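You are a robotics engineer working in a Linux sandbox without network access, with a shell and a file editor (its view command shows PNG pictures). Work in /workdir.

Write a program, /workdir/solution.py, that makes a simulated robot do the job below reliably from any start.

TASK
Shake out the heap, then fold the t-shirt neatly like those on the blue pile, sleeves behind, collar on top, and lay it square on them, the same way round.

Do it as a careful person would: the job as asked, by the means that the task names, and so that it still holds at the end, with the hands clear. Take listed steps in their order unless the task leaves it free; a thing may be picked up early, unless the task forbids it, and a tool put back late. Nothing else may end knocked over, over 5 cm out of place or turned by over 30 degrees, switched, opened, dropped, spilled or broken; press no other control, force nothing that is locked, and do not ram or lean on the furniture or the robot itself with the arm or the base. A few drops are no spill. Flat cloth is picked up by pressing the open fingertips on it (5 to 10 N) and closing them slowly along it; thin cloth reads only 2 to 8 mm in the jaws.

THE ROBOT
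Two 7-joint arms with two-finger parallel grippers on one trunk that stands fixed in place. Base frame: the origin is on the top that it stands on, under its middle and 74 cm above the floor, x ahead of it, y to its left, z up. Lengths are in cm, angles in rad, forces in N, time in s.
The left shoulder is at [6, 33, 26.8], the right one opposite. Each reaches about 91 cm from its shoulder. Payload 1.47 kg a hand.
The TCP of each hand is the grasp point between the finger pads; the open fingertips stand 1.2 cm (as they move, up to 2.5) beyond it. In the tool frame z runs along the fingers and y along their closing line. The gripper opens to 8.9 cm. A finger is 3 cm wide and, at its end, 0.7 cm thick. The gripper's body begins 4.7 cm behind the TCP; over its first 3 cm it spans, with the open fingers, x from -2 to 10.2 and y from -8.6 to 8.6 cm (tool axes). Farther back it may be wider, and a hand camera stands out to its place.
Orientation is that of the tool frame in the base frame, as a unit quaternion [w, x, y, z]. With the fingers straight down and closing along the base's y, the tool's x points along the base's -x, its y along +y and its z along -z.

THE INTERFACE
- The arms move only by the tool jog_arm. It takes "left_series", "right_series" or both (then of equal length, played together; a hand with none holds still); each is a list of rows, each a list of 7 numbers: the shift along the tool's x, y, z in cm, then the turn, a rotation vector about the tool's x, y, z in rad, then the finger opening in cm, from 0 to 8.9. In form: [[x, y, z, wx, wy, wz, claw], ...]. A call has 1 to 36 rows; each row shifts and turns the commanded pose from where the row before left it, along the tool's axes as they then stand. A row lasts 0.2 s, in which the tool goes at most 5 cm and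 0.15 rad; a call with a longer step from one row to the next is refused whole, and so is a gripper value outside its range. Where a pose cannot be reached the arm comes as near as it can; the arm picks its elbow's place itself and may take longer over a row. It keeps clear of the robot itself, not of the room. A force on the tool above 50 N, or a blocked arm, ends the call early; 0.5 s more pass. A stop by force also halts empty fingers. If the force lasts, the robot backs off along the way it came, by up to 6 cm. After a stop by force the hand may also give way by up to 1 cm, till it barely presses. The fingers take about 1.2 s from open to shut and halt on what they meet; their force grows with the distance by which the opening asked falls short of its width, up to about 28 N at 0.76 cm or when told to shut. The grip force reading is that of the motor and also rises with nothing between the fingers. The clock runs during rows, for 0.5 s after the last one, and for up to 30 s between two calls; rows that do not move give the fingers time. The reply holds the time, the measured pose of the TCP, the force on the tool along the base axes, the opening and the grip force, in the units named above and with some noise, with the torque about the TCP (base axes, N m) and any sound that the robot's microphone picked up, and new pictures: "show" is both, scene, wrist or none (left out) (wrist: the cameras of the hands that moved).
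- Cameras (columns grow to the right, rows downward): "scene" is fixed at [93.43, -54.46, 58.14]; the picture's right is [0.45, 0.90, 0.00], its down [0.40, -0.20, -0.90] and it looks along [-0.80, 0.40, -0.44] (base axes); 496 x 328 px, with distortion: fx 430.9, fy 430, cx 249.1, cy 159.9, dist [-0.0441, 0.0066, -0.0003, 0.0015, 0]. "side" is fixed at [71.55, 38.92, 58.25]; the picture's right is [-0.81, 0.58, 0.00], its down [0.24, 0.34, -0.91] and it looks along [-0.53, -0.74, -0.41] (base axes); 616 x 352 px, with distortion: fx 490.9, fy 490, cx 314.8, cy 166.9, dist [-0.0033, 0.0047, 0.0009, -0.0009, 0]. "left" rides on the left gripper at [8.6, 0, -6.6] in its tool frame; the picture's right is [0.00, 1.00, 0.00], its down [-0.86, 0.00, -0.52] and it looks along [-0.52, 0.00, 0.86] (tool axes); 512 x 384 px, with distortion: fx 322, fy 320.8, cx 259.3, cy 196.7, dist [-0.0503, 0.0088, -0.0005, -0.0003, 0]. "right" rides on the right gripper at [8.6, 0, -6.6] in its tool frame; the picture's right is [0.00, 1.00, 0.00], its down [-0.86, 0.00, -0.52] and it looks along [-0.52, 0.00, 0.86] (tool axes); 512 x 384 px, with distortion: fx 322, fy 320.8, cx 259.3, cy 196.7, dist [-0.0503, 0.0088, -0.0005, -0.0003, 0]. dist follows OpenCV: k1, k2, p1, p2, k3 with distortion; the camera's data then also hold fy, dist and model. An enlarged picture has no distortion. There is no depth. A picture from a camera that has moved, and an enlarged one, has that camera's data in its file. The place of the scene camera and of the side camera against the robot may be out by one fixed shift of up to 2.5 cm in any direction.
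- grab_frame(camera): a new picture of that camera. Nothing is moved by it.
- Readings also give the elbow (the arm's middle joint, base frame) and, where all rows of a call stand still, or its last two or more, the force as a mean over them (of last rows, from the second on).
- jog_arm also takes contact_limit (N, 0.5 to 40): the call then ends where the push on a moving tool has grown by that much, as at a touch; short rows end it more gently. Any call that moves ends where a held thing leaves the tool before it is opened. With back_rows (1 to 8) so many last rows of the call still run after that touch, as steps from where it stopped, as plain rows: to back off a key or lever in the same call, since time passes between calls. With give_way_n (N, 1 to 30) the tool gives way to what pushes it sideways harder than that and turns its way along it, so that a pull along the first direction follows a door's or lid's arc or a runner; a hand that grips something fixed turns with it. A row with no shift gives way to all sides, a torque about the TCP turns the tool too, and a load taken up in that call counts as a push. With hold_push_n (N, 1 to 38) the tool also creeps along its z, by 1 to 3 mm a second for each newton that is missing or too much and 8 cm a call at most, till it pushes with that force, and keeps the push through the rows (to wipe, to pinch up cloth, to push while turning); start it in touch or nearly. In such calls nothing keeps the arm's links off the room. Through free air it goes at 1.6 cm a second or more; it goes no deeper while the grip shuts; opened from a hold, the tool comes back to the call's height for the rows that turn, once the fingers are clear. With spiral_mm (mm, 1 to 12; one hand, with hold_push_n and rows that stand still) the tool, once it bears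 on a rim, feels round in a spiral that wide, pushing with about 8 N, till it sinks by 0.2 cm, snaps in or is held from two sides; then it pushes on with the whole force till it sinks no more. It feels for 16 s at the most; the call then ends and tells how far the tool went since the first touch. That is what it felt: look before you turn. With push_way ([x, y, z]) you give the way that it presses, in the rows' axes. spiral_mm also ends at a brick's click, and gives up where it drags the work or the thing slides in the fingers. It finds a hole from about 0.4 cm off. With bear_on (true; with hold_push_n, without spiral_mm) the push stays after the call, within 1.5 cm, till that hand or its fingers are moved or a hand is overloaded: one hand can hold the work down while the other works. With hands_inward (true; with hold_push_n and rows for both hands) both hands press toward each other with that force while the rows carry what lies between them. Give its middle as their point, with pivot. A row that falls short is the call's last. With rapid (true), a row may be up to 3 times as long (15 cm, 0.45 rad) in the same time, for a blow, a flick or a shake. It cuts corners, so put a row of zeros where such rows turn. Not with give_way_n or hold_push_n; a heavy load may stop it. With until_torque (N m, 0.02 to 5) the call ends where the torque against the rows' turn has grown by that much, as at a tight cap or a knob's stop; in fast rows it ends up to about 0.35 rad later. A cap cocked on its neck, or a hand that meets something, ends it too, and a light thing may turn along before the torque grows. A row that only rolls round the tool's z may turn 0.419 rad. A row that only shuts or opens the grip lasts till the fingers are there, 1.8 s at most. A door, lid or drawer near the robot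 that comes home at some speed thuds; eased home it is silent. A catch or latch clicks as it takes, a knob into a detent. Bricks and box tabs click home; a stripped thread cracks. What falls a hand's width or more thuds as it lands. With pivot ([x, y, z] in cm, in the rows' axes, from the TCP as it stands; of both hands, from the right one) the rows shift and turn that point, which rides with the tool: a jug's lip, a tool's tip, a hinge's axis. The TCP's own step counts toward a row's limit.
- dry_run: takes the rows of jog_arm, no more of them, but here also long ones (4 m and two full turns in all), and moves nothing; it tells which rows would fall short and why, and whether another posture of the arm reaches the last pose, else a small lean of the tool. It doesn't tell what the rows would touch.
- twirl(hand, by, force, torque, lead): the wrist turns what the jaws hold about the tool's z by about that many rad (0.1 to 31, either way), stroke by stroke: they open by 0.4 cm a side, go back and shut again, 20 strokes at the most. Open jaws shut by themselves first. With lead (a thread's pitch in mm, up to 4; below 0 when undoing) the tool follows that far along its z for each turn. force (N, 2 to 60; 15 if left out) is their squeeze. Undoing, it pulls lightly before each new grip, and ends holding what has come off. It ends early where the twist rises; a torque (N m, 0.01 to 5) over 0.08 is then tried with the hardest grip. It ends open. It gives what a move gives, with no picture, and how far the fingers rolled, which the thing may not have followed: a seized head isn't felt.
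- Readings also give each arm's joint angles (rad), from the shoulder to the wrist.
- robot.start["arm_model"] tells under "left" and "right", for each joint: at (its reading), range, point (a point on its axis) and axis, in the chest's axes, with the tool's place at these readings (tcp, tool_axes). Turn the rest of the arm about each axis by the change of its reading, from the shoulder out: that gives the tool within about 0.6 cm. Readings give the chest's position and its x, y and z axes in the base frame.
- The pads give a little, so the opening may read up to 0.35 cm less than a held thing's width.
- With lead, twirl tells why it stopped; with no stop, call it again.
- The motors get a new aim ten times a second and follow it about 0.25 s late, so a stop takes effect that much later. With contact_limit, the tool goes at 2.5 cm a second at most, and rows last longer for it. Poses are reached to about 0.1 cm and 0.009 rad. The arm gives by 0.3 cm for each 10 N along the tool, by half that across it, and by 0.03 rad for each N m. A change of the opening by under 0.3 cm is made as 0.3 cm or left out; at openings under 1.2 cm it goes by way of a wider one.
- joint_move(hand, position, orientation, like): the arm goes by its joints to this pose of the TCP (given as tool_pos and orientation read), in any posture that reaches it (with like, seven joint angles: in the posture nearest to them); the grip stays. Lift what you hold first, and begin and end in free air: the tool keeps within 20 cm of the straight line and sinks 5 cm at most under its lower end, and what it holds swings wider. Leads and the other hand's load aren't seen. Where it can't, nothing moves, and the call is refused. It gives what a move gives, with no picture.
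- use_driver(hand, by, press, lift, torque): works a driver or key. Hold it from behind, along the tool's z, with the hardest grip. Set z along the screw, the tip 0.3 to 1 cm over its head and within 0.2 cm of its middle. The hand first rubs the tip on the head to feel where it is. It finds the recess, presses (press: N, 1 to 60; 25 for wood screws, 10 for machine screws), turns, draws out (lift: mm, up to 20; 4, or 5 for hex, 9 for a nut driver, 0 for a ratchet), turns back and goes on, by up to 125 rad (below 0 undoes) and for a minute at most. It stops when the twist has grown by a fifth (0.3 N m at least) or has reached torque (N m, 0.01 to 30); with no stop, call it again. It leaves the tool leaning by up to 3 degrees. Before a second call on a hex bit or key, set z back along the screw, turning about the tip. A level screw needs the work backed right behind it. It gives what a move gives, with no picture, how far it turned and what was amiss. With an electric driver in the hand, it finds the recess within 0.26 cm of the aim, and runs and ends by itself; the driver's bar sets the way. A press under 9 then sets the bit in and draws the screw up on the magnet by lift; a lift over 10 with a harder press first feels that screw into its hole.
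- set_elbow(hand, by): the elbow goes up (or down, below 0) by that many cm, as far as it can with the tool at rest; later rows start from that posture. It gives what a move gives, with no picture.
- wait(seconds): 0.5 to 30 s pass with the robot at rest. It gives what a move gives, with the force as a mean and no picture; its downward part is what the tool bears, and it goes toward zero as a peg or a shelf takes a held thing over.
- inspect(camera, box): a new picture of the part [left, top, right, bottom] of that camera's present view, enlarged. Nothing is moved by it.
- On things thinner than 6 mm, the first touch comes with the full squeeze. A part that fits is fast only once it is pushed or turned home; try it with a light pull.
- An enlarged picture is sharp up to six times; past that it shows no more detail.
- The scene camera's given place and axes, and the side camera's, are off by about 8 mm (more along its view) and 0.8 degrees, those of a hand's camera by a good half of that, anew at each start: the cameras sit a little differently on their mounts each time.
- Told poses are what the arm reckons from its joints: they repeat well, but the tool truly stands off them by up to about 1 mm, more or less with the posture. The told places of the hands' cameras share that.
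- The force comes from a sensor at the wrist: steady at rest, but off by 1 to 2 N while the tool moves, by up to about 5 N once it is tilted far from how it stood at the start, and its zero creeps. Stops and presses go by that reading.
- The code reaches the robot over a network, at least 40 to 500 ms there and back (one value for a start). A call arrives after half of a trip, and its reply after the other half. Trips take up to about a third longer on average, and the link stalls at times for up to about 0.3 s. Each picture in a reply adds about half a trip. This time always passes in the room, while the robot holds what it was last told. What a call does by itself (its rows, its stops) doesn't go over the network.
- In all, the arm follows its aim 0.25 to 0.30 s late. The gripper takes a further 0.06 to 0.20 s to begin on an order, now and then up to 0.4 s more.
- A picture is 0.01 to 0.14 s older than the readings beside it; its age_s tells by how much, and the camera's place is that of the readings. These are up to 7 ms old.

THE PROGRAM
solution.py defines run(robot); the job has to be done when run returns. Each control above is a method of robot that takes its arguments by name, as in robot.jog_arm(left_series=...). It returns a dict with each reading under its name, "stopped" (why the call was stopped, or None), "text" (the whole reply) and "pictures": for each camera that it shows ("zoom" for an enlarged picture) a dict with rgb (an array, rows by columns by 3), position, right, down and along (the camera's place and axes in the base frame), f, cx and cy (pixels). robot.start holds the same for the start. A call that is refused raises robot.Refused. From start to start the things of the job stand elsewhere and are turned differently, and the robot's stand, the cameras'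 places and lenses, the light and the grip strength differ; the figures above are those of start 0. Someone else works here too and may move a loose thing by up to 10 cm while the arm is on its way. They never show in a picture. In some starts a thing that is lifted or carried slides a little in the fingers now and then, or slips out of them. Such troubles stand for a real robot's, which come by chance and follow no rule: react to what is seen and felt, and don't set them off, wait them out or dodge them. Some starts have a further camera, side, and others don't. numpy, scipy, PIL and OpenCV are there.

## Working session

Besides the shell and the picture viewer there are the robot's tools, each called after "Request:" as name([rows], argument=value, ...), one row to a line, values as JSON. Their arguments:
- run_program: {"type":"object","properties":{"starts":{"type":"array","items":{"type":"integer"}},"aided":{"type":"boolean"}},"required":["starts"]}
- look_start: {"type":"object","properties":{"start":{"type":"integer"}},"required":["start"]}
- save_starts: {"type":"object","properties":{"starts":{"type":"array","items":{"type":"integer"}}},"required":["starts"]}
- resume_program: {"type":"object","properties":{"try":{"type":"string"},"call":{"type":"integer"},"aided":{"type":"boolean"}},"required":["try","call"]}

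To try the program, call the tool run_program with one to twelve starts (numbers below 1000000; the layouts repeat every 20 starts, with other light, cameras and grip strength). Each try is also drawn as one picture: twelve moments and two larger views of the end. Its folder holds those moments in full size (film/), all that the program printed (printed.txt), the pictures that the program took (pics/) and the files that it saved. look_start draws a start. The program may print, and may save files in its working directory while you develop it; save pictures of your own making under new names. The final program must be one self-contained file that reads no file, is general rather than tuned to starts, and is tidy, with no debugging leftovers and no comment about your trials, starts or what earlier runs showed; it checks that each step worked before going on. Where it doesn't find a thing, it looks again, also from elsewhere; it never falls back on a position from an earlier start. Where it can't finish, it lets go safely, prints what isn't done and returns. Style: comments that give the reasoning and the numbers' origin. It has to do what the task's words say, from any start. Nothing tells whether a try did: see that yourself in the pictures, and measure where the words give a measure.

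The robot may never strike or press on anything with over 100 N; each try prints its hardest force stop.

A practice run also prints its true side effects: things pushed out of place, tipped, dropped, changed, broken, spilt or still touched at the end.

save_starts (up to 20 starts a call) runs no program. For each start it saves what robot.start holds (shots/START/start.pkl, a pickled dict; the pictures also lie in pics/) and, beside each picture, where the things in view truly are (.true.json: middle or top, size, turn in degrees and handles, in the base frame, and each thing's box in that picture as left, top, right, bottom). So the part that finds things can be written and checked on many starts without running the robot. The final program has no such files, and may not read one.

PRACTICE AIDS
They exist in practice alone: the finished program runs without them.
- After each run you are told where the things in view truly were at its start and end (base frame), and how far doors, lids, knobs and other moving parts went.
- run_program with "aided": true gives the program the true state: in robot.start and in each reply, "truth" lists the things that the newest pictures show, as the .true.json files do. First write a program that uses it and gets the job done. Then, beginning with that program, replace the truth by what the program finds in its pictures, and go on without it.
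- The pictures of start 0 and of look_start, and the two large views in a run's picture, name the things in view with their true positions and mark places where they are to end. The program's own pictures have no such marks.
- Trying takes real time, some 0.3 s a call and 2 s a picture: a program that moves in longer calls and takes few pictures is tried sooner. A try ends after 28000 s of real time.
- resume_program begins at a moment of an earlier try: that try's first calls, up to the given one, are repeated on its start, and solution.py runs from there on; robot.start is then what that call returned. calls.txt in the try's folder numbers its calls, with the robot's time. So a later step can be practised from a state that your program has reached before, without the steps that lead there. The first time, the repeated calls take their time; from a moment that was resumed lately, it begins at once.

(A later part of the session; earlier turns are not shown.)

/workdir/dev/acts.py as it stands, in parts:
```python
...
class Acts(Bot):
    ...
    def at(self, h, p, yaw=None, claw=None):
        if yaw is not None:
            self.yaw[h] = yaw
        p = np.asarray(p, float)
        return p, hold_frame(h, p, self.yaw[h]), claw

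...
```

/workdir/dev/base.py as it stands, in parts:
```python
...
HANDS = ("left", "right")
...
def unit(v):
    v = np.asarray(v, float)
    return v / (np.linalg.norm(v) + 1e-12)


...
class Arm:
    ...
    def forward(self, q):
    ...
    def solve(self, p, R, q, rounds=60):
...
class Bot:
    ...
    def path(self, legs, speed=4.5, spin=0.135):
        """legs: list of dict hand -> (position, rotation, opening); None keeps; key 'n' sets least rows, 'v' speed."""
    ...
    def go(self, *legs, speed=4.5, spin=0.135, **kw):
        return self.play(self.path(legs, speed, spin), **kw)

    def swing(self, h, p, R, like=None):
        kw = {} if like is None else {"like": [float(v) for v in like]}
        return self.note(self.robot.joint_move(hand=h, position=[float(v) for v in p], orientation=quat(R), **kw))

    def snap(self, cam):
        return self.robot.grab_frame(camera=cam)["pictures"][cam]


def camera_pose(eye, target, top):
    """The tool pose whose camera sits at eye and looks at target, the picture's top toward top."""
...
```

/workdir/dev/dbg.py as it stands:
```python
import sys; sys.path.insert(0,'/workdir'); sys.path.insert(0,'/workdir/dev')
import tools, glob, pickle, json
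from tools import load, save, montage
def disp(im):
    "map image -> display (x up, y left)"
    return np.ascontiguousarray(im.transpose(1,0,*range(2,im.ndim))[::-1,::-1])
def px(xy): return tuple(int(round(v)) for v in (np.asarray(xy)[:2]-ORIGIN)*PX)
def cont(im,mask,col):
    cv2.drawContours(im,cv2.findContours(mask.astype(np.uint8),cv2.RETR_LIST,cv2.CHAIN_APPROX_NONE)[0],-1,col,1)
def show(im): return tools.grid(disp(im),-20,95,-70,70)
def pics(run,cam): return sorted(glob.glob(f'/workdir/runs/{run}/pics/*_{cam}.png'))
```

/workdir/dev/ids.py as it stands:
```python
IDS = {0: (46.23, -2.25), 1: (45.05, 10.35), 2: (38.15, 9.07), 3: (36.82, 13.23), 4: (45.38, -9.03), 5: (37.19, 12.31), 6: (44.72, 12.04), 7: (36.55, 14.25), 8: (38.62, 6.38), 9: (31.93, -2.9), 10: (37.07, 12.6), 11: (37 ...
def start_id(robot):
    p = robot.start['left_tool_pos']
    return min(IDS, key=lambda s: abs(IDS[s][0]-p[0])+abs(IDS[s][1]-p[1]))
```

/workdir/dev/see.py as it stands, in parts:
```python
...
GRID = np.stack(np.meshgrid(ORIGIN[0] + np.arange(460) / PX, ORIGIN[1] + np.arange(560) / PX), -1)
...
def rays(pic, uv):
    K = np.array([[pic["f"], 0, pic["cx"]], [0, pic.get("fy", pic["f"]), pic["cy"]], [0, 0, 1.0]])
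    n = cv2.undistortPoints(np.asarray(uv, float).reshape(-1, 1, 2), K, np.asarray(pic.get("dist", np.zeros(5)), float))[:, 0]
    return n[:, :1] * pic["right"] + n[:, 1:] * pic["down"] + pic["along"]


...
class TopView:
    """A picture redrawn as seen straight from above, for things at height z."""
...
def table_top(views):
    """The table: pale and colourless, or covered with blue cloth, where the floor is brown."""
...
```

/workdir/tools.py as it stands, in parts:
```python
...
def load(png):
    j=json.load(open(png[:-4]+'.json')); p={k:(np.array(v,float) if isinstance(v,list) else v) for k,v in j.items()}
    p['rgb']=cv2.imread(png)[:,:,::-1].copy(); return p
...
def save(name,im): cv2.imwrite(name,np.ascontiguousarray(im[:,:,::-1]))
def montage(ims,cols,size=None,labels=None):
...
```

```bash
cd /workdir; head -20 runs/005_start5/calls.txt | cut -c1-900; echo; head -20 runs/005_start9/calls.txt | cut -c1-900; ls runs/005_start9 runs/005_start9/pics runs/005_start9/film
```

```text
1 3.7 s joint_move
2 7.3 s joint_move
3 7.5 s grab_frame
4 8.0 s grab_frame
5 11.0 s jog_arm
6 11.2 s grab_frame
7 14.5 s jog_arm
8 18.4 s jog_arm
9 23.7 s jog_arm
10 26.5 s jog_arm
11 26.7 s grab_frame
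12 31.2 s jog_arm
13 34.7 s jog_arm
14 34.9 s grab_frame
15 38.8 s jog_arm
16 47.1 s jog_arm
17 51.2 s jog_arm
18 54.1 s jog_arm
19 56.4 s jog_arm
20 56.6 s grab_frame

1 3.3 s joint_move
2 6.8 s joint_move
3 6.8 s grab_frame
4 7.1 s grab_frame
5 9.5 s jog_arm
6 9.6 s grab_frame
7 13.7 s jog_arm
8 16.7 s jog_arm
9 22.3 s jog_arm
10 25.2 s jog_arm
11 25.3 s grab_frame
12 26.7 s jog_arm
runs/005_start9:
calls.txt
film
film.png
log.txt
pics
printed.txt
solution.py

runs/005_start9/film:
00_0s.png
01_0s.png
02_7s.png
03_7s.png
04_7s.png
05_14s.png
06_14s.png
07_22s.png
08_22s.png
09_22s.png
10_27s.png
11_27s.png

runs/005_start9/pics:
000_left.json
000_left.png
000_right.json
000_right.png
000_scene.json
000_scene.png
000_side.json
000_side.png
004_left.json
004_left.png
005_right.json
005_right.png
007_right.json
007_right.png
014_left.json
014_left.png
```

```bash
cd /workdir; cat runs/005_start9/log.txt | cut -c1-700; cat runs/005_start9/printed.txt | head -20; echo; cat runs/005_start0/log.txt | cut -c1-330
```

```text
[t 9.5 w 10] look right {'own_corners': [[42.2, -36.5, 0.5], [32.1, -32.5, 0.2], [48.2, -26.1, 1.2], [36.0, -40.5, 0.1]], 'neck': [27.1, -22.3, 0.4], 'lies_open': 0.12} | l [38.2, 21.6, 58.8] o8.88 f[0.0, 0.3, 0.3] r [38.6, -21.4, 57.9] o8.88 f[-0.2, -0.2, -0.2] stopped in row 3 (left hand): the arm was blocked (forearm on something outside); the commanded pose is now the measured one
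[t 13.7 w 17] over | l [38.2, 21.6, 58.8] o8.88 f[-0.1, 0.3, 0.1] r [46.6, -24.8, 3.0] o4.47 f[-0.1, 0.1, 0.5] 
[t 16.7 w 51] pinched | l [38.2, 21.6, 58.9] o8.88 f[-0.1, 0.4, 0.4] r [46.7, -24.7, 2.9] o0.51 f[-0.4, 0.6, 5.7] 
[t 22.3 w 111] lifted | l [38.2, 21.6, 58.9] o8.88 f[0.0, 0.5, 0.3] r [38.1, -14.7, 89.8] o0.48 f[-1.0, -0.7, -1.2] 
[t 25.2 w 138] shaken | l [38.2, 21.6, 58.8] o8.88 f[0.2, 0.4, 0.3] r [38.0, -14.7, 89.7] o0.48 f[-0.6, -0.7, -1.5] 
[t 25.2 w 140] look left {'own_corners': [[33.8, -12.3, 12.3], [45.3, -13.3, 34.4], [40.7, -13.6, 90.5], [46.5, -14.5, 23.4]], 'neck': [36.6, -19.9, 57.7], 'lies_open': 0.07} | l [38.2, 21.6, 58.8] o8.88 f[0.2, 0.4, 0.3] r [38.0, -14.7, 89.7] o0.48 f[-0.6, -0.7, -1.5] 
[t 25.2 w 140] hang 1139.0 | l [38.2, 21.6, 58.8] o8.88 f[0.2, 0.4, 0.3] r [38.0, -14.7, 89.7] o0.48 f[-0.6, -0.7, -1.5] 
Traceback (most recent call last):
  File "solution.py", line 422, in run
    b.go({"right": b.at("right", lift3(P, hang + 2))}, {"right": b.at("right", lift3(P + 34 * way, hang - 28)), "v": 3.5}); b.log("tip laid")
    ~~~~^^^^^^^^^^^^^^^^^^^^^^^^^^^^^^^^^^^^^^^^^^^^^^^^^^^^^^^^^^^^^^^^^^^^^^^^^^^^^^^^^^^^^^^^^^^^^^^^^^^^^^^^^^^^^^^^^^
  File "solution.py", line 144, in go
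    return self.play(self.path(legs, speed, spin), **kw)
           ~~~~~~~~~^^^^^^^^^^^^^^^^^^^^^^^^^^^^^^^^^^^^
  File "solution.py", line 116, in play
    reply = self.note(self.robot.jog_arm(**series, **kw))
                      ~~~~~~~~~~~~~~~~~~^^^^^^^^^^^^^^^^
Refused: 157.6504 is not a number from -150 to 150

[t 10.7 w 11] look right {'own_corners': [[40.4, -31.2, 0.5], [30.9, -26.1, 0.2], [47.7, -21.5, 1.2], [33.9, -34.5, 0.1]], 'neck': [27.1, -15.4, 0.4], 'lies_open': 0.12} | l [36.8, 30.4, 55.4] o8.88 f[0.4, 0.3, -0.1] r [41.2, -20.3, 39.3] o8.88 f[-0.2, 0.0, -0.9] stopped in row 9 (left hand): the arm was blocked; the commanded p
[t 14.2 w 19] over | l [36.8, 30.4, 55.3] o8.88 f[0.1, -0.1, -0.1] r [45.8, -20.0, 2.9] o4.53 f[0.3, 0.0, 0.1] 
[t 18.1 w 66] pinched | l [36.8, 30.4, 55.3] o8.88 f[0.2, 0.0, -0.1] r [45.9, -19.9, 2.9] o0.53 f[0.2, 0.7, 5.8] 
[t 23.9 w 123] lifted | l [36.8, 30.4, 55.3] o8.88 f[0.1, 0.0, 0.0] r [38.0, -15.1, 89.7] o0.47 f[0.3, 0.9, -0.4] 
[t 26.6 w 146] shaken | l [36.8, 30.4, 55.3] o8.88 f[0.2, 0.0, -0.1] r [38.1, -15.1, 89.7] o0.47 f[-0.1, 0.8, -0.3] 
[t 26.6 w 149] look left {'own_corners': [[34.8, -8.3, 13.6], [43.7, -15.0, 34.9], [40.8, -13.9, 90.7], [46.5, -16.0, 24.1]], 'neck': [35.6, -18.1, 58.1], 'lies_open': 0.07} | l [36.8, 30.4, 55.3] o8.88 f[0.2, 0.0, -0.1] r [38.1, -15.1, 89.7] o0.47 f[-0.1, 0.8, -0.3] 
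[t 26.6 w 149] hang 81.8 | l [36.8, 30.4, 55.3] o8.88 f[0.2, 0.0, -0.1] r [38.1, -15.1, 89.7] o0.47 f[-0.1, 0.8, -0.3] 
[t 31.5 w 187] tip laid | l [36.8, 30.4, 55.3] o8.88 f[0.2, 0.0, -0.1] r [32.3, -33.0, 53.7] o0.45 f[0.0, -0.2, -0.8] 
[t 35.0 w 219] look left {'own_corners': [[17.2, -7.9, 1.2], [31.2, -30.3, 0.2], [33.6, -32.7, 50.8], [33.6, -18.4, 0.1]], 'neck': [28.4, -38.9, 21.8], 'lies_open': 0.14} | l [23.4, -1.2, 30.0] o8.88 f[0.1, -0.1, -0.1] r [32.3, -33.0, 53.7] o0.45 f[0.1, 0.3, -0.9] 
[t 35.0 w 220] tip [15.25 -9.25] [-0.64999348  0.75993979] | l [23.4, -1.2, 30.0] o8.88 f[0.1, -0.1, -0.1] r [32.3, -33.0, 53.7] o0.45 f[0.1, 0.3, -0.9] 
[t 38.9 w 248] over | l [16.2, -10.5, 2.9] o4.47 f[0.0, 0.3, 0.4] r [32.3, -33.0, 53.7] o0.45 f[0.2, 0.0, -0.9] 
[t 42.0 w 278] pinched | l [16.2, -10.7, 2.9] o0.65 f[1.2, 0.1, 6.1] r [32.3, -33.0, 53.7] o0.45 f[-0.1, -0.2, -0.7] 
[t 46.6 w 319] diag | l [32.2, 29.7, 57.8] o0.65 f[-0.3, -4.4, -0.7] r [32.0, -45.7, 58.1] o0.47 f[0.1, 4.4, -1.0] 
[t 48.4 w 334] stretched 78.3 | l [32.2, 31.1, 57.9] o0.65 f[-0.1, -7.0, -0.9] r [32.1, -47.2, 58.1] o0.47 f[0.5, 6.6, -0.9] stopped in row 6 (left hand): the force on the tool changed by as much as was asked; the commanded pose now lies on the row's line, as far along as th
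[t 50.7 w 358] shaken | l [32.1, 31.1, 57.8] o0.65 f[-0.1, -7.0, -0.8] r [32.1, -47.2, 58.1] o0.47 f[0.2, 7.0, -0.8] 
[t 55.9 w 407] flap laid | l [50.2, 15.1, 15.9] o0.60 f[-0.3, 0.0, -0.2] r [49.9, -30.8, 16.0] o0.45 f[0.1, -0.6, 0.1] 
[t 58.0 w 427] released | l [50.2, 15.2, 25.9] o4.00 f[0.1, 0.1, -0.4] r [49.9, -30.9, 16.0] o0.45 f[0.0, -0.6, 0.3] 
[t 60.1 w 445] look left {'own_corners': [[48.0, 18.8, 4.8], [38.1, -2.1, 1.7], [51.2, -30.6, 13.1], [34.1, 4.6, 0.1]], 'neck': [42.9, -28.9, 0.2], 'lies_open': 0.29} | l [23.9, 3.6, 37.9] o8.88 f[0.2, 0.2, 0.0] r [49.9, -30.9, 16.0] o0.45 f[-0.1, -0.1, -0.1] 
[t 64.6 w 483] over | l [33.5, 3.4, 3.0] o4.47 f[-1.0, -1.1, 3.6] r [49.9, -30.9, 16.0] o0.45 f[0.4, 0.0, 0.0] 
[t 76.9 w 606] pinched | l [33.5, 3.4, 2.9] o0.28 f[0.4, 0.2, 6.3] r [49.9, -30.9, 16.0] o0.45 f[-0.1, -0.2, 0.0] 
[t 81.0 w 643] sleeves | l [34.5, 29.0, 63.8] o0.25 f[0.0, -2.0, -0.8] r [34.0, -33.4, 64.0] o0.47 f[-0.1, 1.4, -0.7] 
[t 83.1 w 659] stretched 69.7 | l [34.5, 32.6, 63.8] o0.00 f[0.1, 0.0, 0.0] r [34.0, -37.1, 64.0] o0.45 f[-0.3, -0.3, -1.6] stopped in row 8 (left hand): the held thing left the tool; the commanded pose is now the measured one
[t 85.6 w 677] shaken | l [34.5, 32.6, 63.8] o0.00 f[0.1, 0.2, 0.1] r [34.0, -37.1, 63.9] o0.45 f[0.0, -0.7, -1.6] 
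[t 91.2 w 713] hem laid | l [53.1, 20.5, 13.9] o0.00 f[0.0, 0.1, -0.3] r [53.1, -24.5, 14.0] o0.45 f[-0.1, -0.2, 0.1] 
[t 93.5 w 728] released | l [53.0, 20.5, 23.9] o4.00 f[0.1, -0.1, -0.2] r [53.0, -24.5, 24.0] o3.95 f[0.1, -0.5, -0.4] 
[t 96.2 w 739] look left {'own_corners': [[26.0, -34.1, 0.1], [26.9, -28.3, 0.1], [50.7, -33.2, -15.8], [29.2, -39.7, 0.1]], 'neck': [31.5, -34.3, 7.5], 'lies_open': 0.15} | l [30.7, 1.0, 48.0] o8.88 f[0.2, -0.1, -0.1] r [34.0, -37.4, 49.1] o8.88 f[-0.7, -0.2, 0.7] 
[t 99.2 w 741] over | l [28.2, -23.8, 18.4] o4.53 f[-1.3, 4.1, 1.6] r [28.9, -34.6, 19.0] o4.40 f[1.4, -3.4, -1.2] stopped in row 11 (left hand): the arm was blocked (hand on the other arm); the commanded pose is now the measured one
[t 102.1 w 743] pinched | l [28.4, -23.8, 17.0] o0.00 f[0.0, -0.1, 0.0] r [29.0, -34.5, 18.1] o0.00 f[-0.2, -0.2, 0.4] 
[t 106.7 w 747] hem held | l [37.8, 17.1, 70.0] o0.00 f[0.2, -0.3, -0.4] r [38.0, -20.8, 69.9] o0.00 f[-0.4, -0.5, 0.1] 
[t 111.0 w 750] stretched 54.0 | l [37.7, 25.1, 70.0] o0.00 f[0.3, 0.0, 0.0] r [37.9, -28.9, 69.8] o0.00 f[-0.8, 0.0, 0.1] 
[t 113.5 w 753] shaken | l [37.7, 25.1, 70.0] o0.00 f[0.3, 0.0, -0.1] r [37.8, -28.9, 69.9] o0.00 f[-0.9, -0.5, -0.1] 
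[t 121.4 w 760] laid near | l [56.1, 27.6, 4.0] o0.00 f[0.2, -0.1, 0.0] r [56.0, -25.5, 4.0] o0.00 f[-0.2, -0.3, 0.1] 
[t 124.3 w 763] released | l [56.1, 27.6, 13.9] o4.00 f[0.2, 0.1, -0.1] r [56.1, -25.6, 13.9] o4.00 f[-0.1, -0.3, 0.2] 
[t 127.3 w 766] look left {'own_corners': [[26.0, -34.1, 0.1], [26.9, -28.3, 0.1], [50.7, -33.2, -15.8], [29.2, -39.7, 0.1]], 'neck': [31.5, -34.3, 7.5], 'lies_open': 0.15} | l [42.1, 0.6, 51.9] o8.88 f[0.3, 0.1, -0.1] r [34.0, -37.3, 49.0] o8.88 f[-0.5, -0.3, -0.2] 
```

View /workdir/runs/005_start9/film.png

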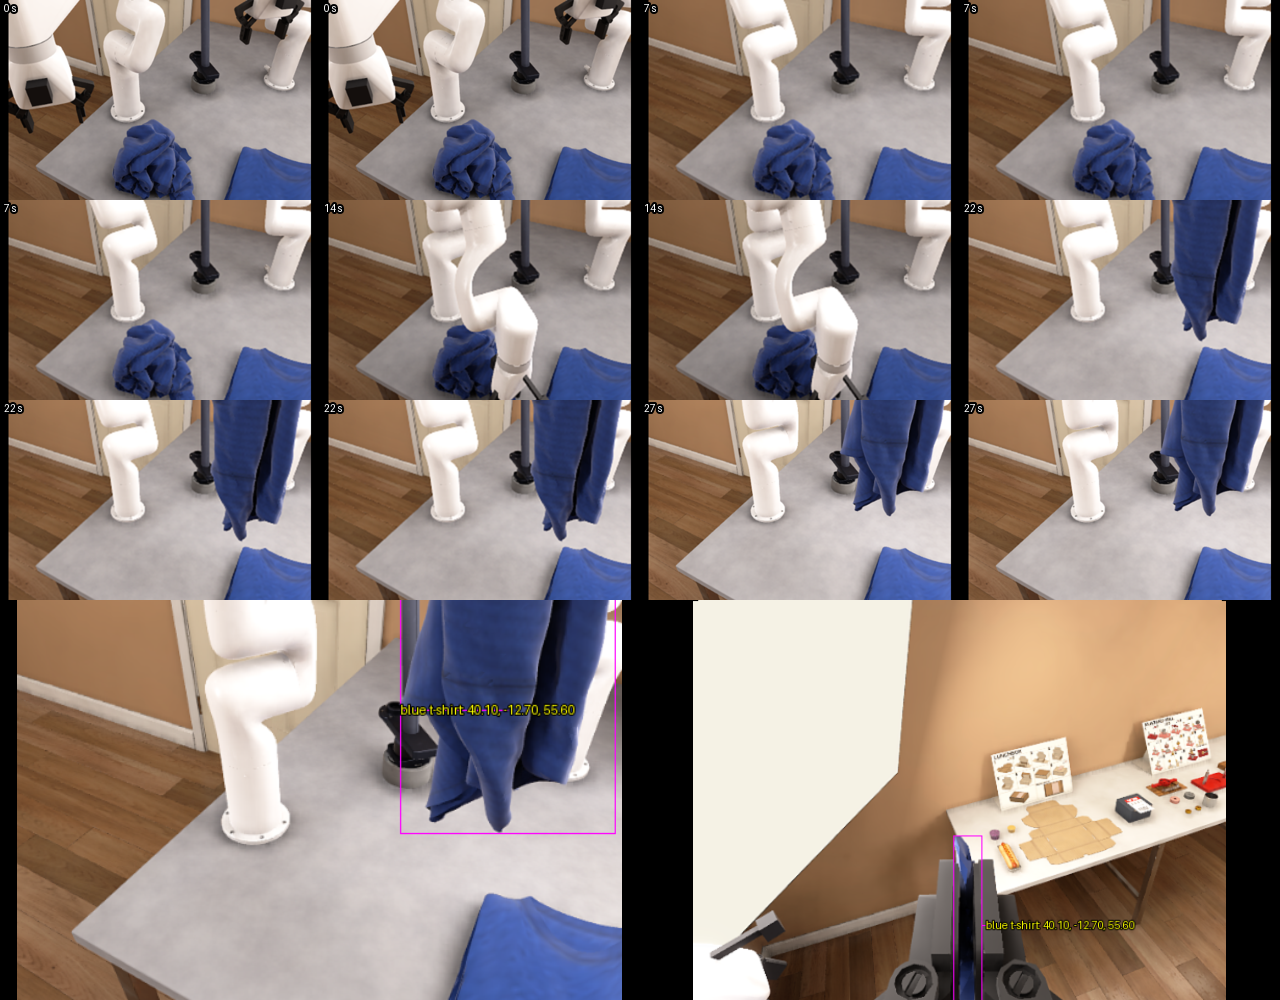

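View /workdir/runs/005_start2/film.png

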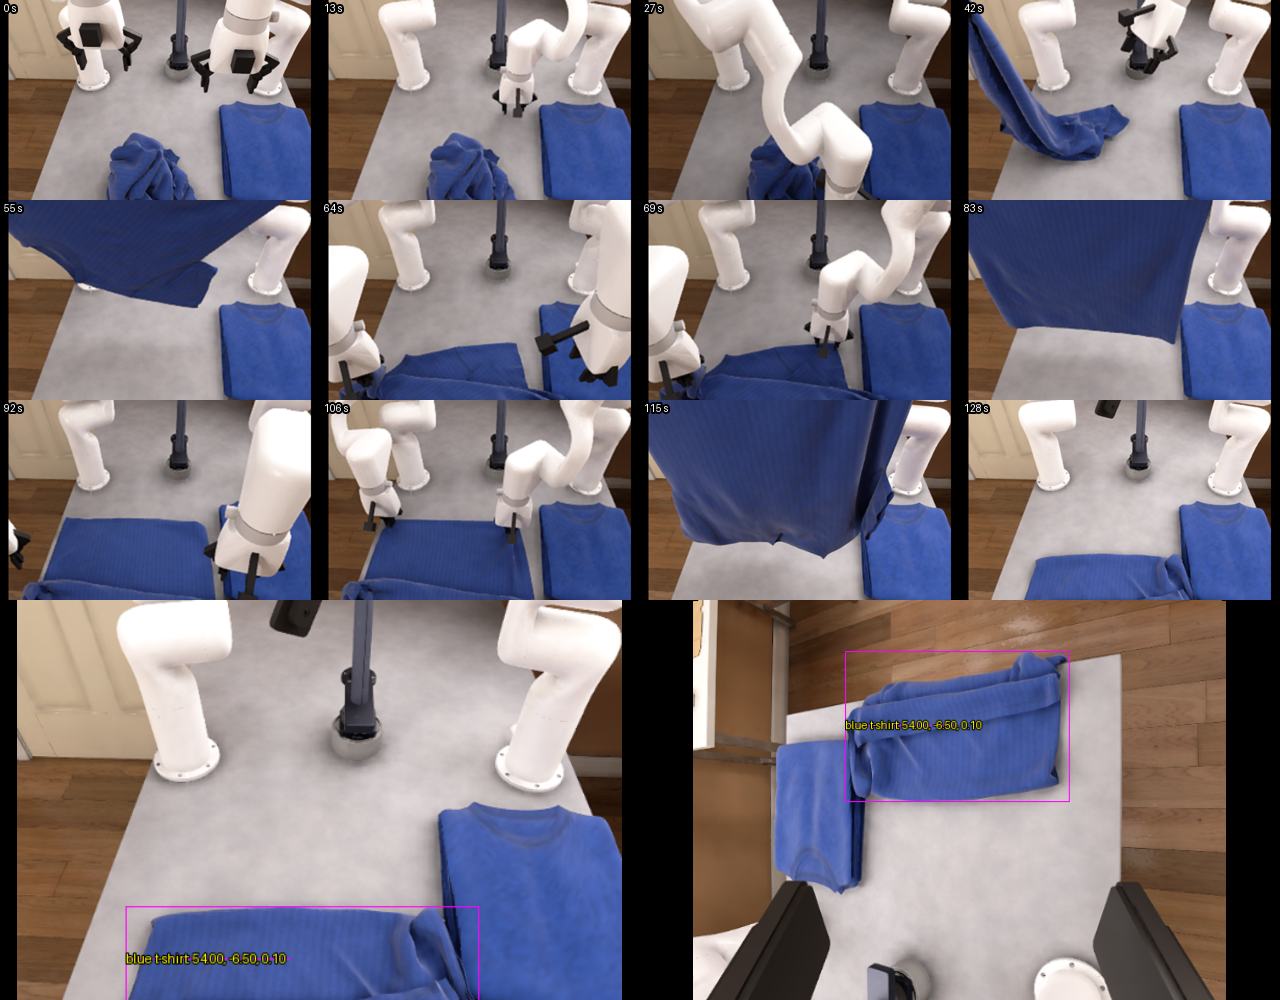

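```bash
cd /workdir/dev; cat > e5.py <<'EOF'
def run(robot):
    b = Acts(robot)
    print(robot.start["text"][:1500])
    for k, (eye, tgt) in enumerate((([45, -35, 70], [15, 30, 65]), ([60, -15, 75], [10, 30, 60]), ([30, -40, 85], [20, 35, 70]))):
        try:
            b.swing("right", *camera_pose(eye, tgt, [1, 0, 0.0] if k != 1 else [0.3, 0, 1.0]))
            b.snap("right")
        except robot.Refused as e:
            print(k, e)
    b.snap("side"); b.snap("scene")
EOF
cat base.py see.py acts.py ids.py e5.py > ../solution.py
python3 - <<'EOF'
import json
for c in ('scene','side'):
    print(json.load(open(f'/workdir/runs/005_start9/pics/000_{c}.json'))['position'])
EOF
```

```text
[81.9, -42.75, 68.14]
[67.83, 14.14, 68.14]
```

Request:
resume_program(try="005_start9", call=5)

```text
start 9: the program ran to its end; ended at 14 s after 7 calls; force stops 0; side effects: none; picture: runs/006_start9/film.png
truly, at the start (base frame, cm): blue t-shirt middle [34.1, -31.6, 4.4], its own corners (two of the hem, then the upper outer ends) [[42.2, -36.5, 0.5], [32.1, -32.5, 0.2], [48.2, -26.1, 1.2], [36.0, -40.5, 0.1]], the middle of its top edge [27.1, -22.3, 0.4], 12% lying open; folded blue t-shirt middle [55.9, -2.3, 2.9], turned 47.0 degrees; folded blue t-shirt middle [54.3, -1.6, 0.9], turned 45.0 degrees
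truly, at the end (base frame, cm): blue t-shirt middle [34.1, -31.6, 4.4], its own corners (two of the hem, then the upper outer ends) [[42.2, -36.5, 0.5], [32.1, -32.5, 0.2], [48.2, -26.1, 1.2], [36.0, -40.5, 0.1]], the middle of its top edge [27.1, -22.3, 0.4], 12% lying open
t: 9.5
left_tool_pos: [38.26, 21.61, 58.86]
left_orientation: [0.081, 0.95, -0.156, 0.257]
left_force: [0.0, 0.3, 0.3]
left_wrist_torque: [-0.02, 0.01, -0.02]
left_opening: 8.88
left_grip_force: 0.1
left_joint angles: [0.283, -0.6, -0.007, 1.712, 0.094, 1.494, -0.031]
left_elbow: [-5.69, 36.41, 53.88]
right_tool_pos: [38.59, -21.42, 57.9]
right_orientation: [-0.046, 0.95, 0.164, 0.262]
right_force: [-0.2, -0.2, -0.2]
right_wrist_torque: [0.01, -0.03, 0.0]
right_opening: 8.88
right_grip_force: 0.1
right_joint angles: [0.36, -0.609, -0.01, 1.749, -0.007, 1.463, 0.005]
right_elbow: [-5.7, -37.41, 53.8]
left joints allow a turn about the tool's z of: [3.84, -3.491]
right joints allow a turn about the tool's z of: [3.665, -3.665]
the left forearm leant on something, up to 57 N
chest position: [0.01, -0.01, 26.81]
chest axes: [[1.0, 0.0, 0.0], [0.0, 1.0, 0.0], [0.0, 0.0, 1.0]]
hardest press of base, trunk or arm so far: 56 N
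stops so far: 1
stopped in row 3 (left hand): the arm was blocked (forearm on something outside); the commanded pose is now the measured one
1 it found no way there; nothing moved
```

```bash
cd /workdir; ls runs/006_start9/pics; python3 - <<'EOF'
import sys; sys.path.insert(0,'/workdir')
from tools import *
fs=sorted(glob.glob('/workdir/runs/006_start9/pics/*.png'))
fs=[f for f in fs if 'right' in f][-2:]+[f for f in fs if 'side' in f][-1:]+[f for f in fs if 'scene' in f][-1:]
save('/workdir/v/o.jpg',montage([load(f)['rgb'] for f in fs],2,(616,420),[f[-14:] for f in fs]))
EOF
```

```text
009_right.json
009_right.png
012_right.json
012_right.png
013_side.json
013_side.png
014_scene.json
014_scene.png
```

View /workdir/v/o.jpg

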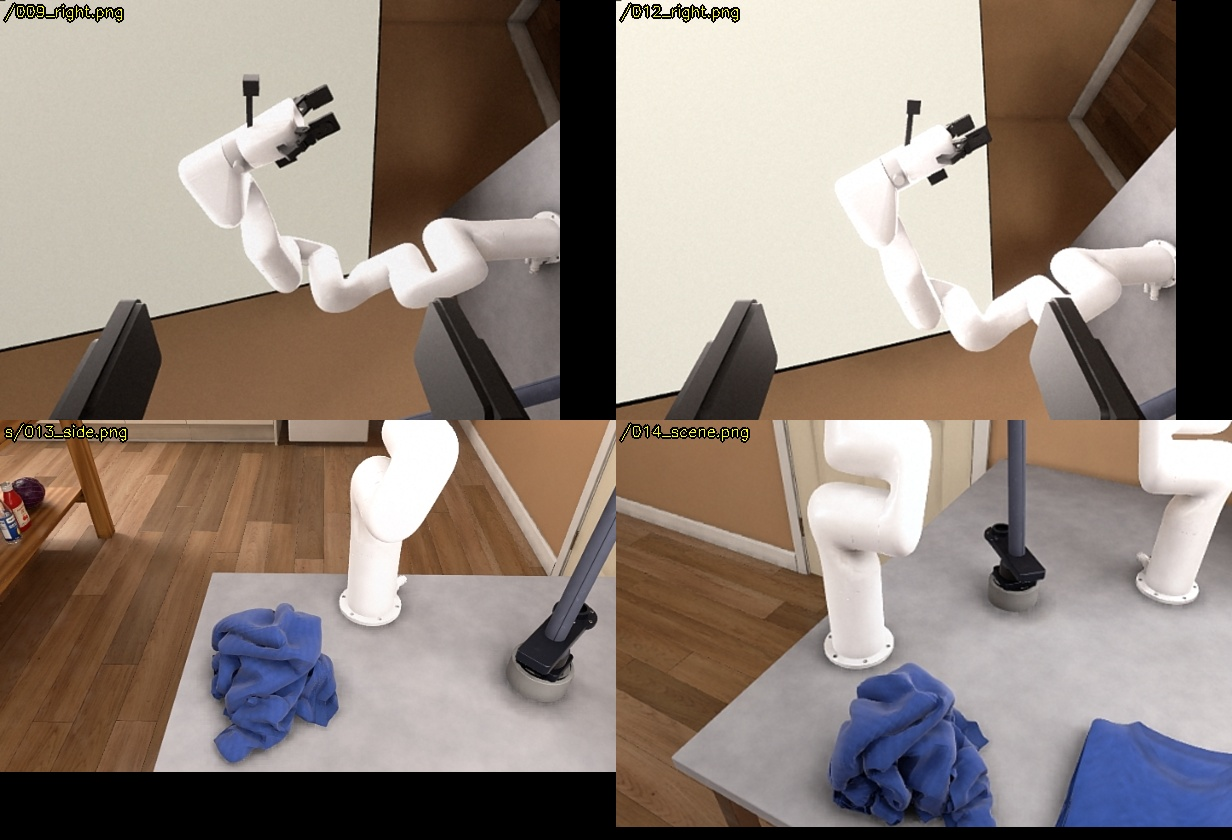

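```bash
cd /workdir; cat > dev/t4.py <<'EOF'
exec(open('/workdir/dev/base.py').read()); exec(open('/workdir/dev/see.py').read()); exec(open('/workdir/dev/dbg.py').read())
k=420/384
P=[load(f'/workdir/runs/006_start9/pics/{n}_right.png') for n in ('009','012')]
def plane(p,a,b):
    r=rays(p,np.array([a,b])/k); n=unit(np.cross(r[0],r[1])); return n,n@p['position']
# bottom edge, and side edge
for name,A,B in (('bottom',((381,2),(371,245)),((984-616,2),(992-616,285))),('side',((2,351),(230,303)),((780-616,370),(915-616,338)))):
    n1,d1=plane(P[0],*A); n2,d2=plane(P[1],*B)
    dirn=unit(np.cross(n1,n2)); p=np.linalg.solve([n1,n2,dirn],[d1,d2,dirn@[10,40,60]])
    print(name,np.round(dirn,2),np.round(p,1), np.degrees(np.arccos(abs(n1@n2))))
    print(n1,d1,n2,d2)
import pickle
d=pickle.load(open('/workdir/shots/9/start.pkl','rb'))
A=Arm(d['arm_model']['left'],np.array(d['chest position']))
print(np.round(A.forward([0.283, -0.6, -0.007, 1.712, 0.094, 1.494, -0.031])[2],1))
EOF
python3 dev/t4.py
```

```text
bottom [-1.    0.02 -0.07] [12.  60.5 35.8] 7.040917376663018
[-0.05930096  0.31804981  0.94621758] 52.377419165074876 [-0.05443405  0.43184925  0.9003017 ] 57.67574964730971
side [ 0.01  0.26 -0.97] [-11.3  41.2  60.2] 8.489024921338657
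[-0.78328985 -0.59922277 -0.16549645] -25.825257736914338 [-0.8664738  -0.48086786 -0.13412405] -18.12399037658001
[[ 6.  33.  26.8]
 [ 6.  33.  26.8]
 [-9.9 37.6 51. ]
 [-5.7 36.4 54. ]
 [20.5 29.1 76.1]
 [20.5 29.1 76.1]
 [31.3 25.1 71.7]]
```

```bash
cd /workdir/dev; cat > e5.py <<'EOF'
def run(robot):
    b = Acts(robot)
    b.go({"left": b.at("left", [45, 10, 22], 0.0)})
    for k, (eye, tgt) in enumerate((([50, -35, 70], [25, 45, 65]), ([20, -40, 45], [25, 45, 65]), ([70, -25, 45], [25, 45, 65]), ([30, -30, 85], [25, 45, 95]))):
        try:
            b.swing("right", *camera_pose(eye, tgt, [1, 0, 0.0]))
            b.snap("right")
        except robot.Refused as e:
            print(k, e)
EOF
cat base.py see.py acts.py ids.py e5.py > ../solution.py
```

```text
(no output)
```

Request:
run_program(starts=[9,0,5,1], aided=true)

```text
start 9: the program ran to its end; ended at 16 s after 9 calls; force stops 0; side effects: none; picture: runs/007_start9/film.png
truly, at the start (base frame, cm): blue t-shirt middle [34.1, -31.6, 4.4], its own corners (two of the hem, then the upper outer ends) [[42.2, -36.5, 0.5], [32.1, -32.5, 0.2], [48.2, -26.1, 1.2], [36.0, -40.5, 0.1]], the middle of its top edge [27.1, -22.3, 0.4], 12% lying open; folded blue t-shirt middle [55.9, -2.3, 2.9], turned 47.0 degrees; folded blue t-shirt middle [54.3, -1.6, 0.9], turned 45.0 degrees
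truly, at the end (base frame, cm): blue t-shirt middle [34.1, -31.6, 4.4], its own corners (two of the hem, then the upper outer ends) [[42.2, -36.5, 0.5], [32.1, -32.5, 0.2], [48.2, -26.1, 1.2], [36.0, -40.5, 0.1]], the middle of its top edge [27.1, -22.3, 0.4], 12% lying open; folded blue t-shirt middle [55.9, -2.3, 2.9], turned 47.0 degrees; folded blue t-shirt middle [54.3, -1.6, 0.9], turned 45.0 degrees

start 0: the program ran to its end; ended at 17 s after 9 calls; force stops 0; side effects: none; picture: runs/007_start0/film.png
truly, at the start (base frame, cm): blue t-shirt middle [33.0, -25.4, 4.4], its own corners (two of the hem, then the upper outer ends) [[40.4, -31.2, 0.5], [30.9, -26.1, 0.2], [47.7, -21.5, 1.2], [33.9, -34.5, 0.1]], the middle of its top edge [27.1, -15.4, 0.4], 12% lying open; folded blue t-shirt middle [56.6, 3.1, 2.9], turned 46.0 degrees; folded blue t-shirt middle [55.0, 3.9, 0.9], turned 44.0 degrees
truly, at the end (base frame, cm): blue t-shirt middle [33.0, -25.4, 4.4], its own corners (two of the hem, then the upper outer ends) [[40.4, -31.2, 0.5], [30.9, -26.1, 0.2], [47.7, -21.5, 1.2], [33.9, -34.5, 0.1]], the middle of its top edge [27.1, -15.4, 0.4], 12% lying open; folded blue t-shirt middle [56.6, 3.1, 2.9], turned 46.0 degrees; folded blue t-shirt middle [55.0, 3.9, 0.9], turned 44.0 degrees

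start 5: the program ran to its end; ended at 16 s after 9 calls; force stops 0; side effects: none; picture: runs/007_start5/film.png
truly, at the start (base frame, cm): blue t-shirt middle [51.7, -10.5, 4.4], its own corners (two of the hem, then the upper outer ends) [[61.1, -9.5, 0.4], [50.6, -12.4, 0.2], [59.5, 2.5, 1.2], [58.6, -16.3, 0.1]], the middle of its top edge [40.5, -7.4, 0.4], 12% lying open; folded blue t-shirt middle [36.1, 28.3, 2.9], turned 94.0 degrees; folded blue t-shirt middle [34.6, 27.4, 0.9], turned 91.0 degrees
truly, at the end (base frame, cm): blue t-shirt middle [51.7, -10.5, 4.4], its own corners (two of the hem, then the upper outer ends) [[61.1, -9.5, 0.4], [50.6, -12.4, 0.2], [59.5, 2.5, 1.2], [58.6, -16.3, 0.1]], the middle of its top edge [40.5, -7.4, 0.4], 12% lying open; folded blue t-shirt middle [36.1, 28.3, 2.9], turned 94.0 degrees; folded blue t-shirt middle [34.6, 27.4, 0.9], turned 91.0 degrees

start 1: the program ran to its end; ended at 20 s after 9 calls; force stops 0; side effects: none; picture: runs/007_start1/film.png
truly, at the start (base frame, cm): blue t-shirt middle [46.9, -10.2, 4.4], its own corners (two of the hem, then the upper outer ends) [[56.3, -9.4, 0.5], [45.8, -12.1, 0.2], [55.1, 2.6, 1.2], [53.7, -16.3, 0.1]], the middle of its top edge [35.8, -6.8, 0.4], 12% lying open; folded blue t-shirt middle [42.9, 27.2, 2.9], turned 89.0 degrees; folded blue t-shirt middle [41.2, 27.0, 0.9], turned 86.0 degrees
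truly, at the end (base frame, cm): blue t-shirt middle [46.9, -10.2, 4.4], its own corners (two of the hem, then the upper outer ends) [[56.3, -9.4, 0.5], [45.8, -12.1, 0.2], [55.1, 2.6, 1.2], [53.7, -16.3, 0.1]], the middle of its top edge [35.8, -6.8, 0.4], 12% lying open; folded blue t-shirt middle [42.9, 27.2, 2.9], turned 89.0 degrees; folded blue t-shirt middle [41.2, 27.0, 0.9], turned 86.0 degrees
```

```bash
cd /workdir; python3 - <<'EOF'
import sys; sys.path.insert(0,'/workdir')
from tools import *
fs=[]
for s in (9,0,5,1): fs+=sorted(glob.glob(f'/workdir/runs/007_start{s}/pics/*_right.png'))[1:5]
save('/workdir/v/o.jpg',montage([load(f)['rgb'] for f in fs],4,(384,288),[f[-26:] for f in fs]))
EOF
```

```text
(no output)
```

View /workdir/v/o.jpg

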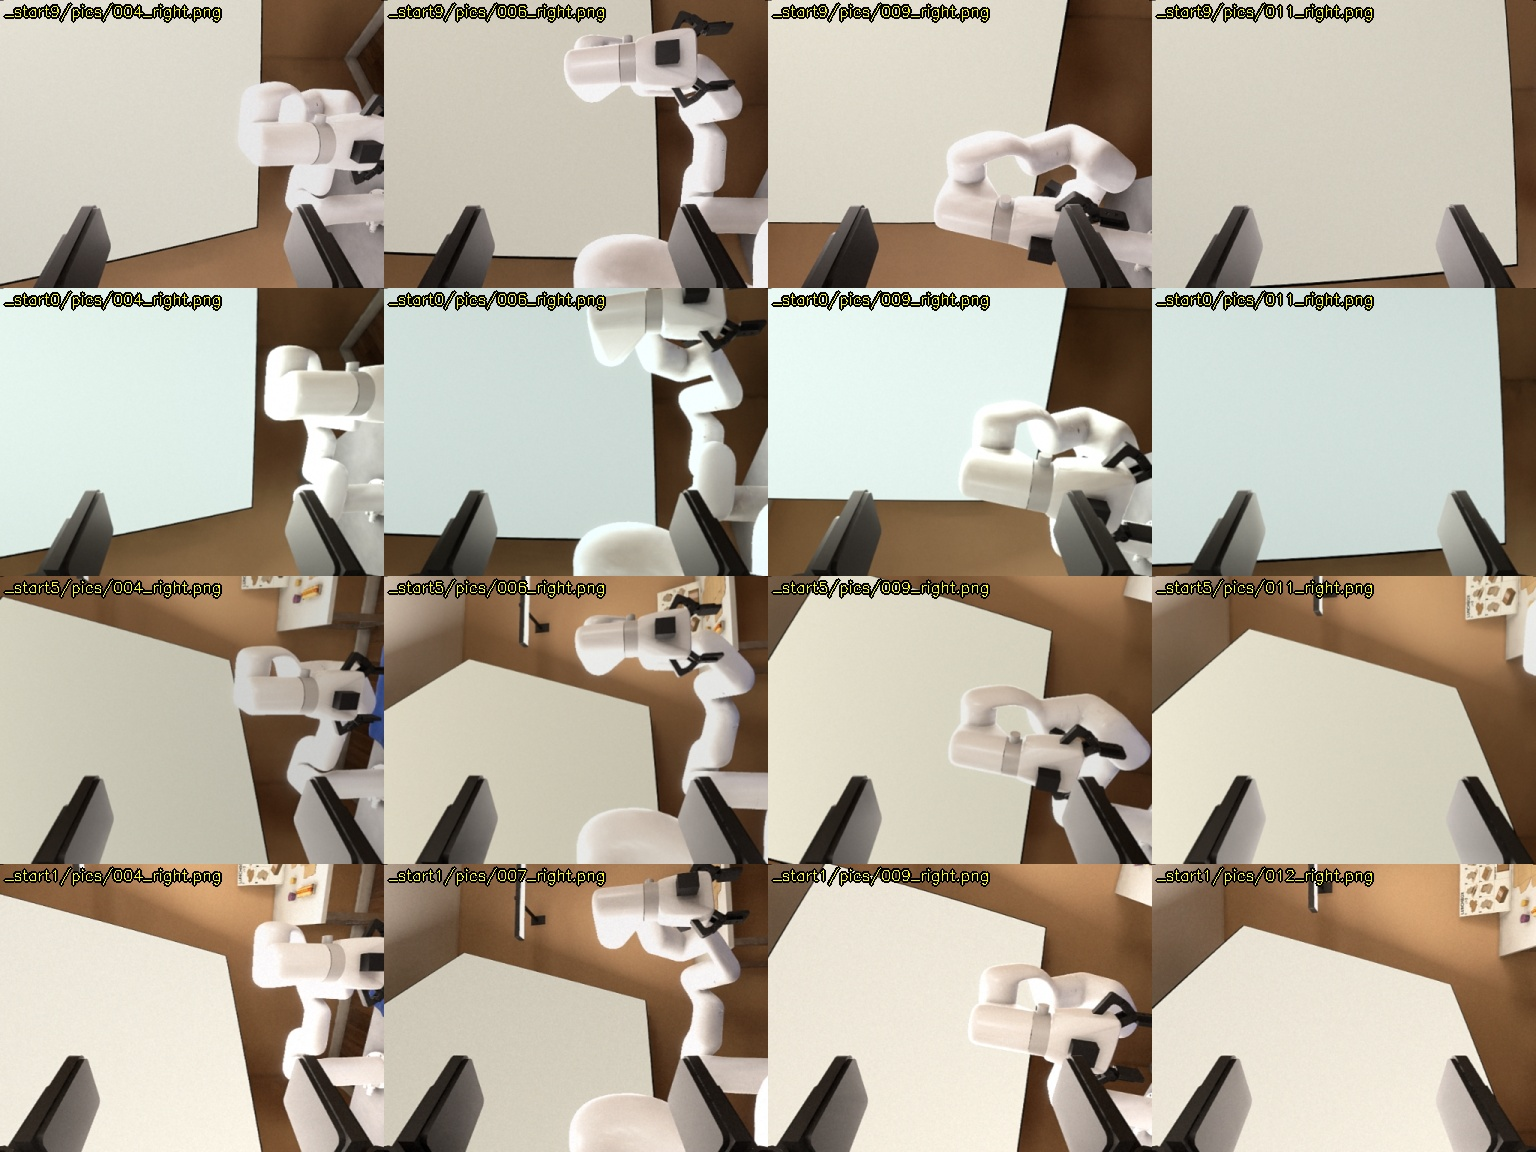

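```bash
cd /workdir; cat > dev/t4.py <<'EOF'
exec(open('/workdir/dev/base.py').read()); exec(open('/workdir/dev/see.py').read()); exec(open('/workdir/dev/dbg.py').read())
np.set_printoptions(precision=2,suppress=True)
k=384/512
def tri(s,obs):
    P=[load(f) for f in pics(f'007_start{s}','right')[1:5]]
    A=np.zeros((3,3)); b=np.zeros(3); L=[]
    for i,uv in obs.items():
        r=unit(rays(P[i],np.array([uv])/k)[0]); M=np.eye(3)-np.outer(r,r); A+=M; b+=M@P[i]['position']; L.append((M,P[i]['position']))
    x=np.linalg.solve(A,b); return x,[round(float(np.linalg.norm(M@(x-p))),1) for M,p in L]
def line(s,obs):
    P=[load(f) for f in pics(f'007_start{s}','right')[1:5]]
    N=[];D=[]
    for i,uv in obs.items():
        r=rays(P[i],np.array(uv)/k); n=unit(np.cross(r[0],r[1])); N.append(n); D.append(n@P[i]['position'])
    u,sv,vt=np.linalg.svd(N); d=vt[-1]
    return d,np.linalg.lstsq(np.vstack([N,d]),np.r_[D,d@[10,40,60]],rcond=None)[0],sv
print(5,tri(5,{0:(230,84),1:(266,131),2:(284,55),3:(304,112)}), tri(5,{1:(85,83),3:(98,53)}))
print(line(5,{0:((231,86),(267,286)),1:((266,131),(274,232)),3:((304,112),(357,215))}))
print(1,tri(1,{0:(226,92),1:(262,136),2:(278,64),3:(299,120)}), tri(1,{1:(80,89),3:(93,62)}))
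print(9,tri(9,{0:(257,227),1:(277,261),3:(365,264)}))
print(line(9,{0:((257,227),(261,2)),1:((277,261),(272,105)),2:((295,2),(280,125)),3:((365,264),(354,2))}))
print(line(9,{0:((257,227),(2,285)),1:((2,253),(188,259)),2:((2,222),(165,222)),3:((365,264),(100,286))}))
print(0,tri(0,{0:(251,219),3:(353,255)}))
for s in range(20):
    j=[json.load(open(f)) for f in glob.glob(f'/workdir/shots/{s}/pics/*scene.true.json')][0]
    j=j if isinstance(j,list) else j.get('things',j)
    print(s,[ (t['name'][:6],t.get('middle'),t.get('turn')) for t in j][1:2])
EOF
python3 dev/t4.py
```

```text
5 (array([ 42.23, 136.47,  34.04]), [0.2, 0.3, 0.4, 0.1]) (array([ 78.19, 109.88, 162.53]), [0.2, 0.2])
(array([-0.5 , -0.86,  0.04]), array([-8.58, 49.78, 37.56]), array([1.7 , 0.33, 0.02]))
1 (array([ 37.55, 133.85,  37.78]), [0.2, 0.1, 0.2, 0.2]) (array([ 70.91, 102.28, 161.68]), [0.0, 0.0])
9 (array([-16.9 ,  56.73,  35.62]), [0.1, 0.5, 0.6])
(array([-1.  , -0.08, -0.04]), array([ 9.34, 61.61, 35.34]), array([1.97, 0.34, 0.03]))
(array([-0.05,  0.33, -0.94]), array([-15.14,  46.63,  63.73]), array([1.97, 0.35, 0.  ]))
0 (array([-15.71,  61.43,  37.59]), [0.0, 0.0])
0 [('folded', None, None)]
1 [('folded', None, None)]
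2 [('folded', None, None)]
3 [('folded', None, None)]
4 [('folded', None, None)]
5 [('folded', None, None)]
6 [('folded', None, None)]
7 [('folded', None, None)]
8 [('folded', None, None)]
9 [('folded', None, None)]
10 [('folded', None, None)]
11 [('folded', None, None)]
12 [('folded', None, None)]
13 [('folded', None, None)]
14 [('folded', None, None)]
15 [('folded', None, None)]
16 [('folded', None, None)]
17 [('folded', None, None)]
18 [('folded', None, None)]
19 [('folded', None, None)]
```

```bash
cd /workdir; cat shots/1/pics/*scene.true.json | head -c 1500; echo; cat > dev/t5.py <<'EOF'
exec(open('/workdir/dev/base.py').read()); exec(open('/workdir/dev/see.py').read()); exec(open('/workdir/dev/dbg.py').read())
np.set_printoptions(precision=1,suppress=True)
for s in range(20):
    T=[]
    for f in glob.glob(f'/workdir/shots/{s}/pics/*.true.json'):
        j=json.load(open(f)); T+=j if isinstance(j,list) else list(j.values())[0]
    p=[t for t in T if t['name'].startswith('folded')]; h=[t for t in T if t['name'].startswith('blue')]
    p=max(p,key=lambda t:t['centre'][2] if 'centre' in t else 0) if p else None
    line=f"{s} {p and {k:v for k,v in p.items() if k not in ('name','box')}} tip {h[0]['own_corners'][2]}"
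    if glob.glob(f'/workdir/runs/004_start{s}'):
        V=[TopView(load(pics(f'004_start{s}',c)[1]),0) for c in HANDS]
        t=GRID[table_top(V)]
        if t[:,0].max()>75: t=np.c_[t[:,0]-t[:,1],t[:,0]+t[:,1]]/2**.5
        line+=f" table {t[:,0].max():.1f} {t[:,1].min():.1f} {t[:,1].max():.1f}"
    print(line)
EOF
python3 dev/t5.py
```

```text
{"time_s": 0.0, "things": [{"name": "blue t-shirt", "centre": [46.9, -10.2, 4.4], "corners": [[55.8, -17.4, 0.3], [53.5, 4.5, 0.7], [38.5, 0.1, 0.2], [40.5, -17.7, 6.2]], "top_z": 14.4, "own_corners": [[56.3, -9.4, 0.5], [45.8, -12.1, 0.2], [55.1, 2.6, 1.2], [53.7, -16.3, 0.1]], "lies_open": 0.12, "neck": [35.8, -6.8, 0.4], "box": [189, 196, 298, 296]}, {"name": "folded blue t-shirt", "centre": [42.9, 27.2, 2.9], "size": [28.6, 37.2, 2.0], "yaw": 89.0, "tilt": 0, "foot_top_z": [2.0, 3.9], "box": [336, 204, 484, 327]}, {"name": "folded blue t-shirt", "centre": [41.2, 27.0, 0.9], "size": [28.6, 37.2, 2.0], "yaw": 86.0, "tilt": 0, "foot_top_z": [-0.4, 2.2], "box": [332, 211, 473, 332]}]}Traceback (most recent call last):
  File "/workdir/dev/t5.py", line 6, in <module>
    j=json.load(open(f)); T+=j if isinstance(j,list) else list(j.values())[0]
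                          ^^^^^^^^^^^^^^^^^^^^^^^^^^^^^^^^^^^^^^^^^^^^^^^^^^^
TypeError: 'float' object is not iterable
```

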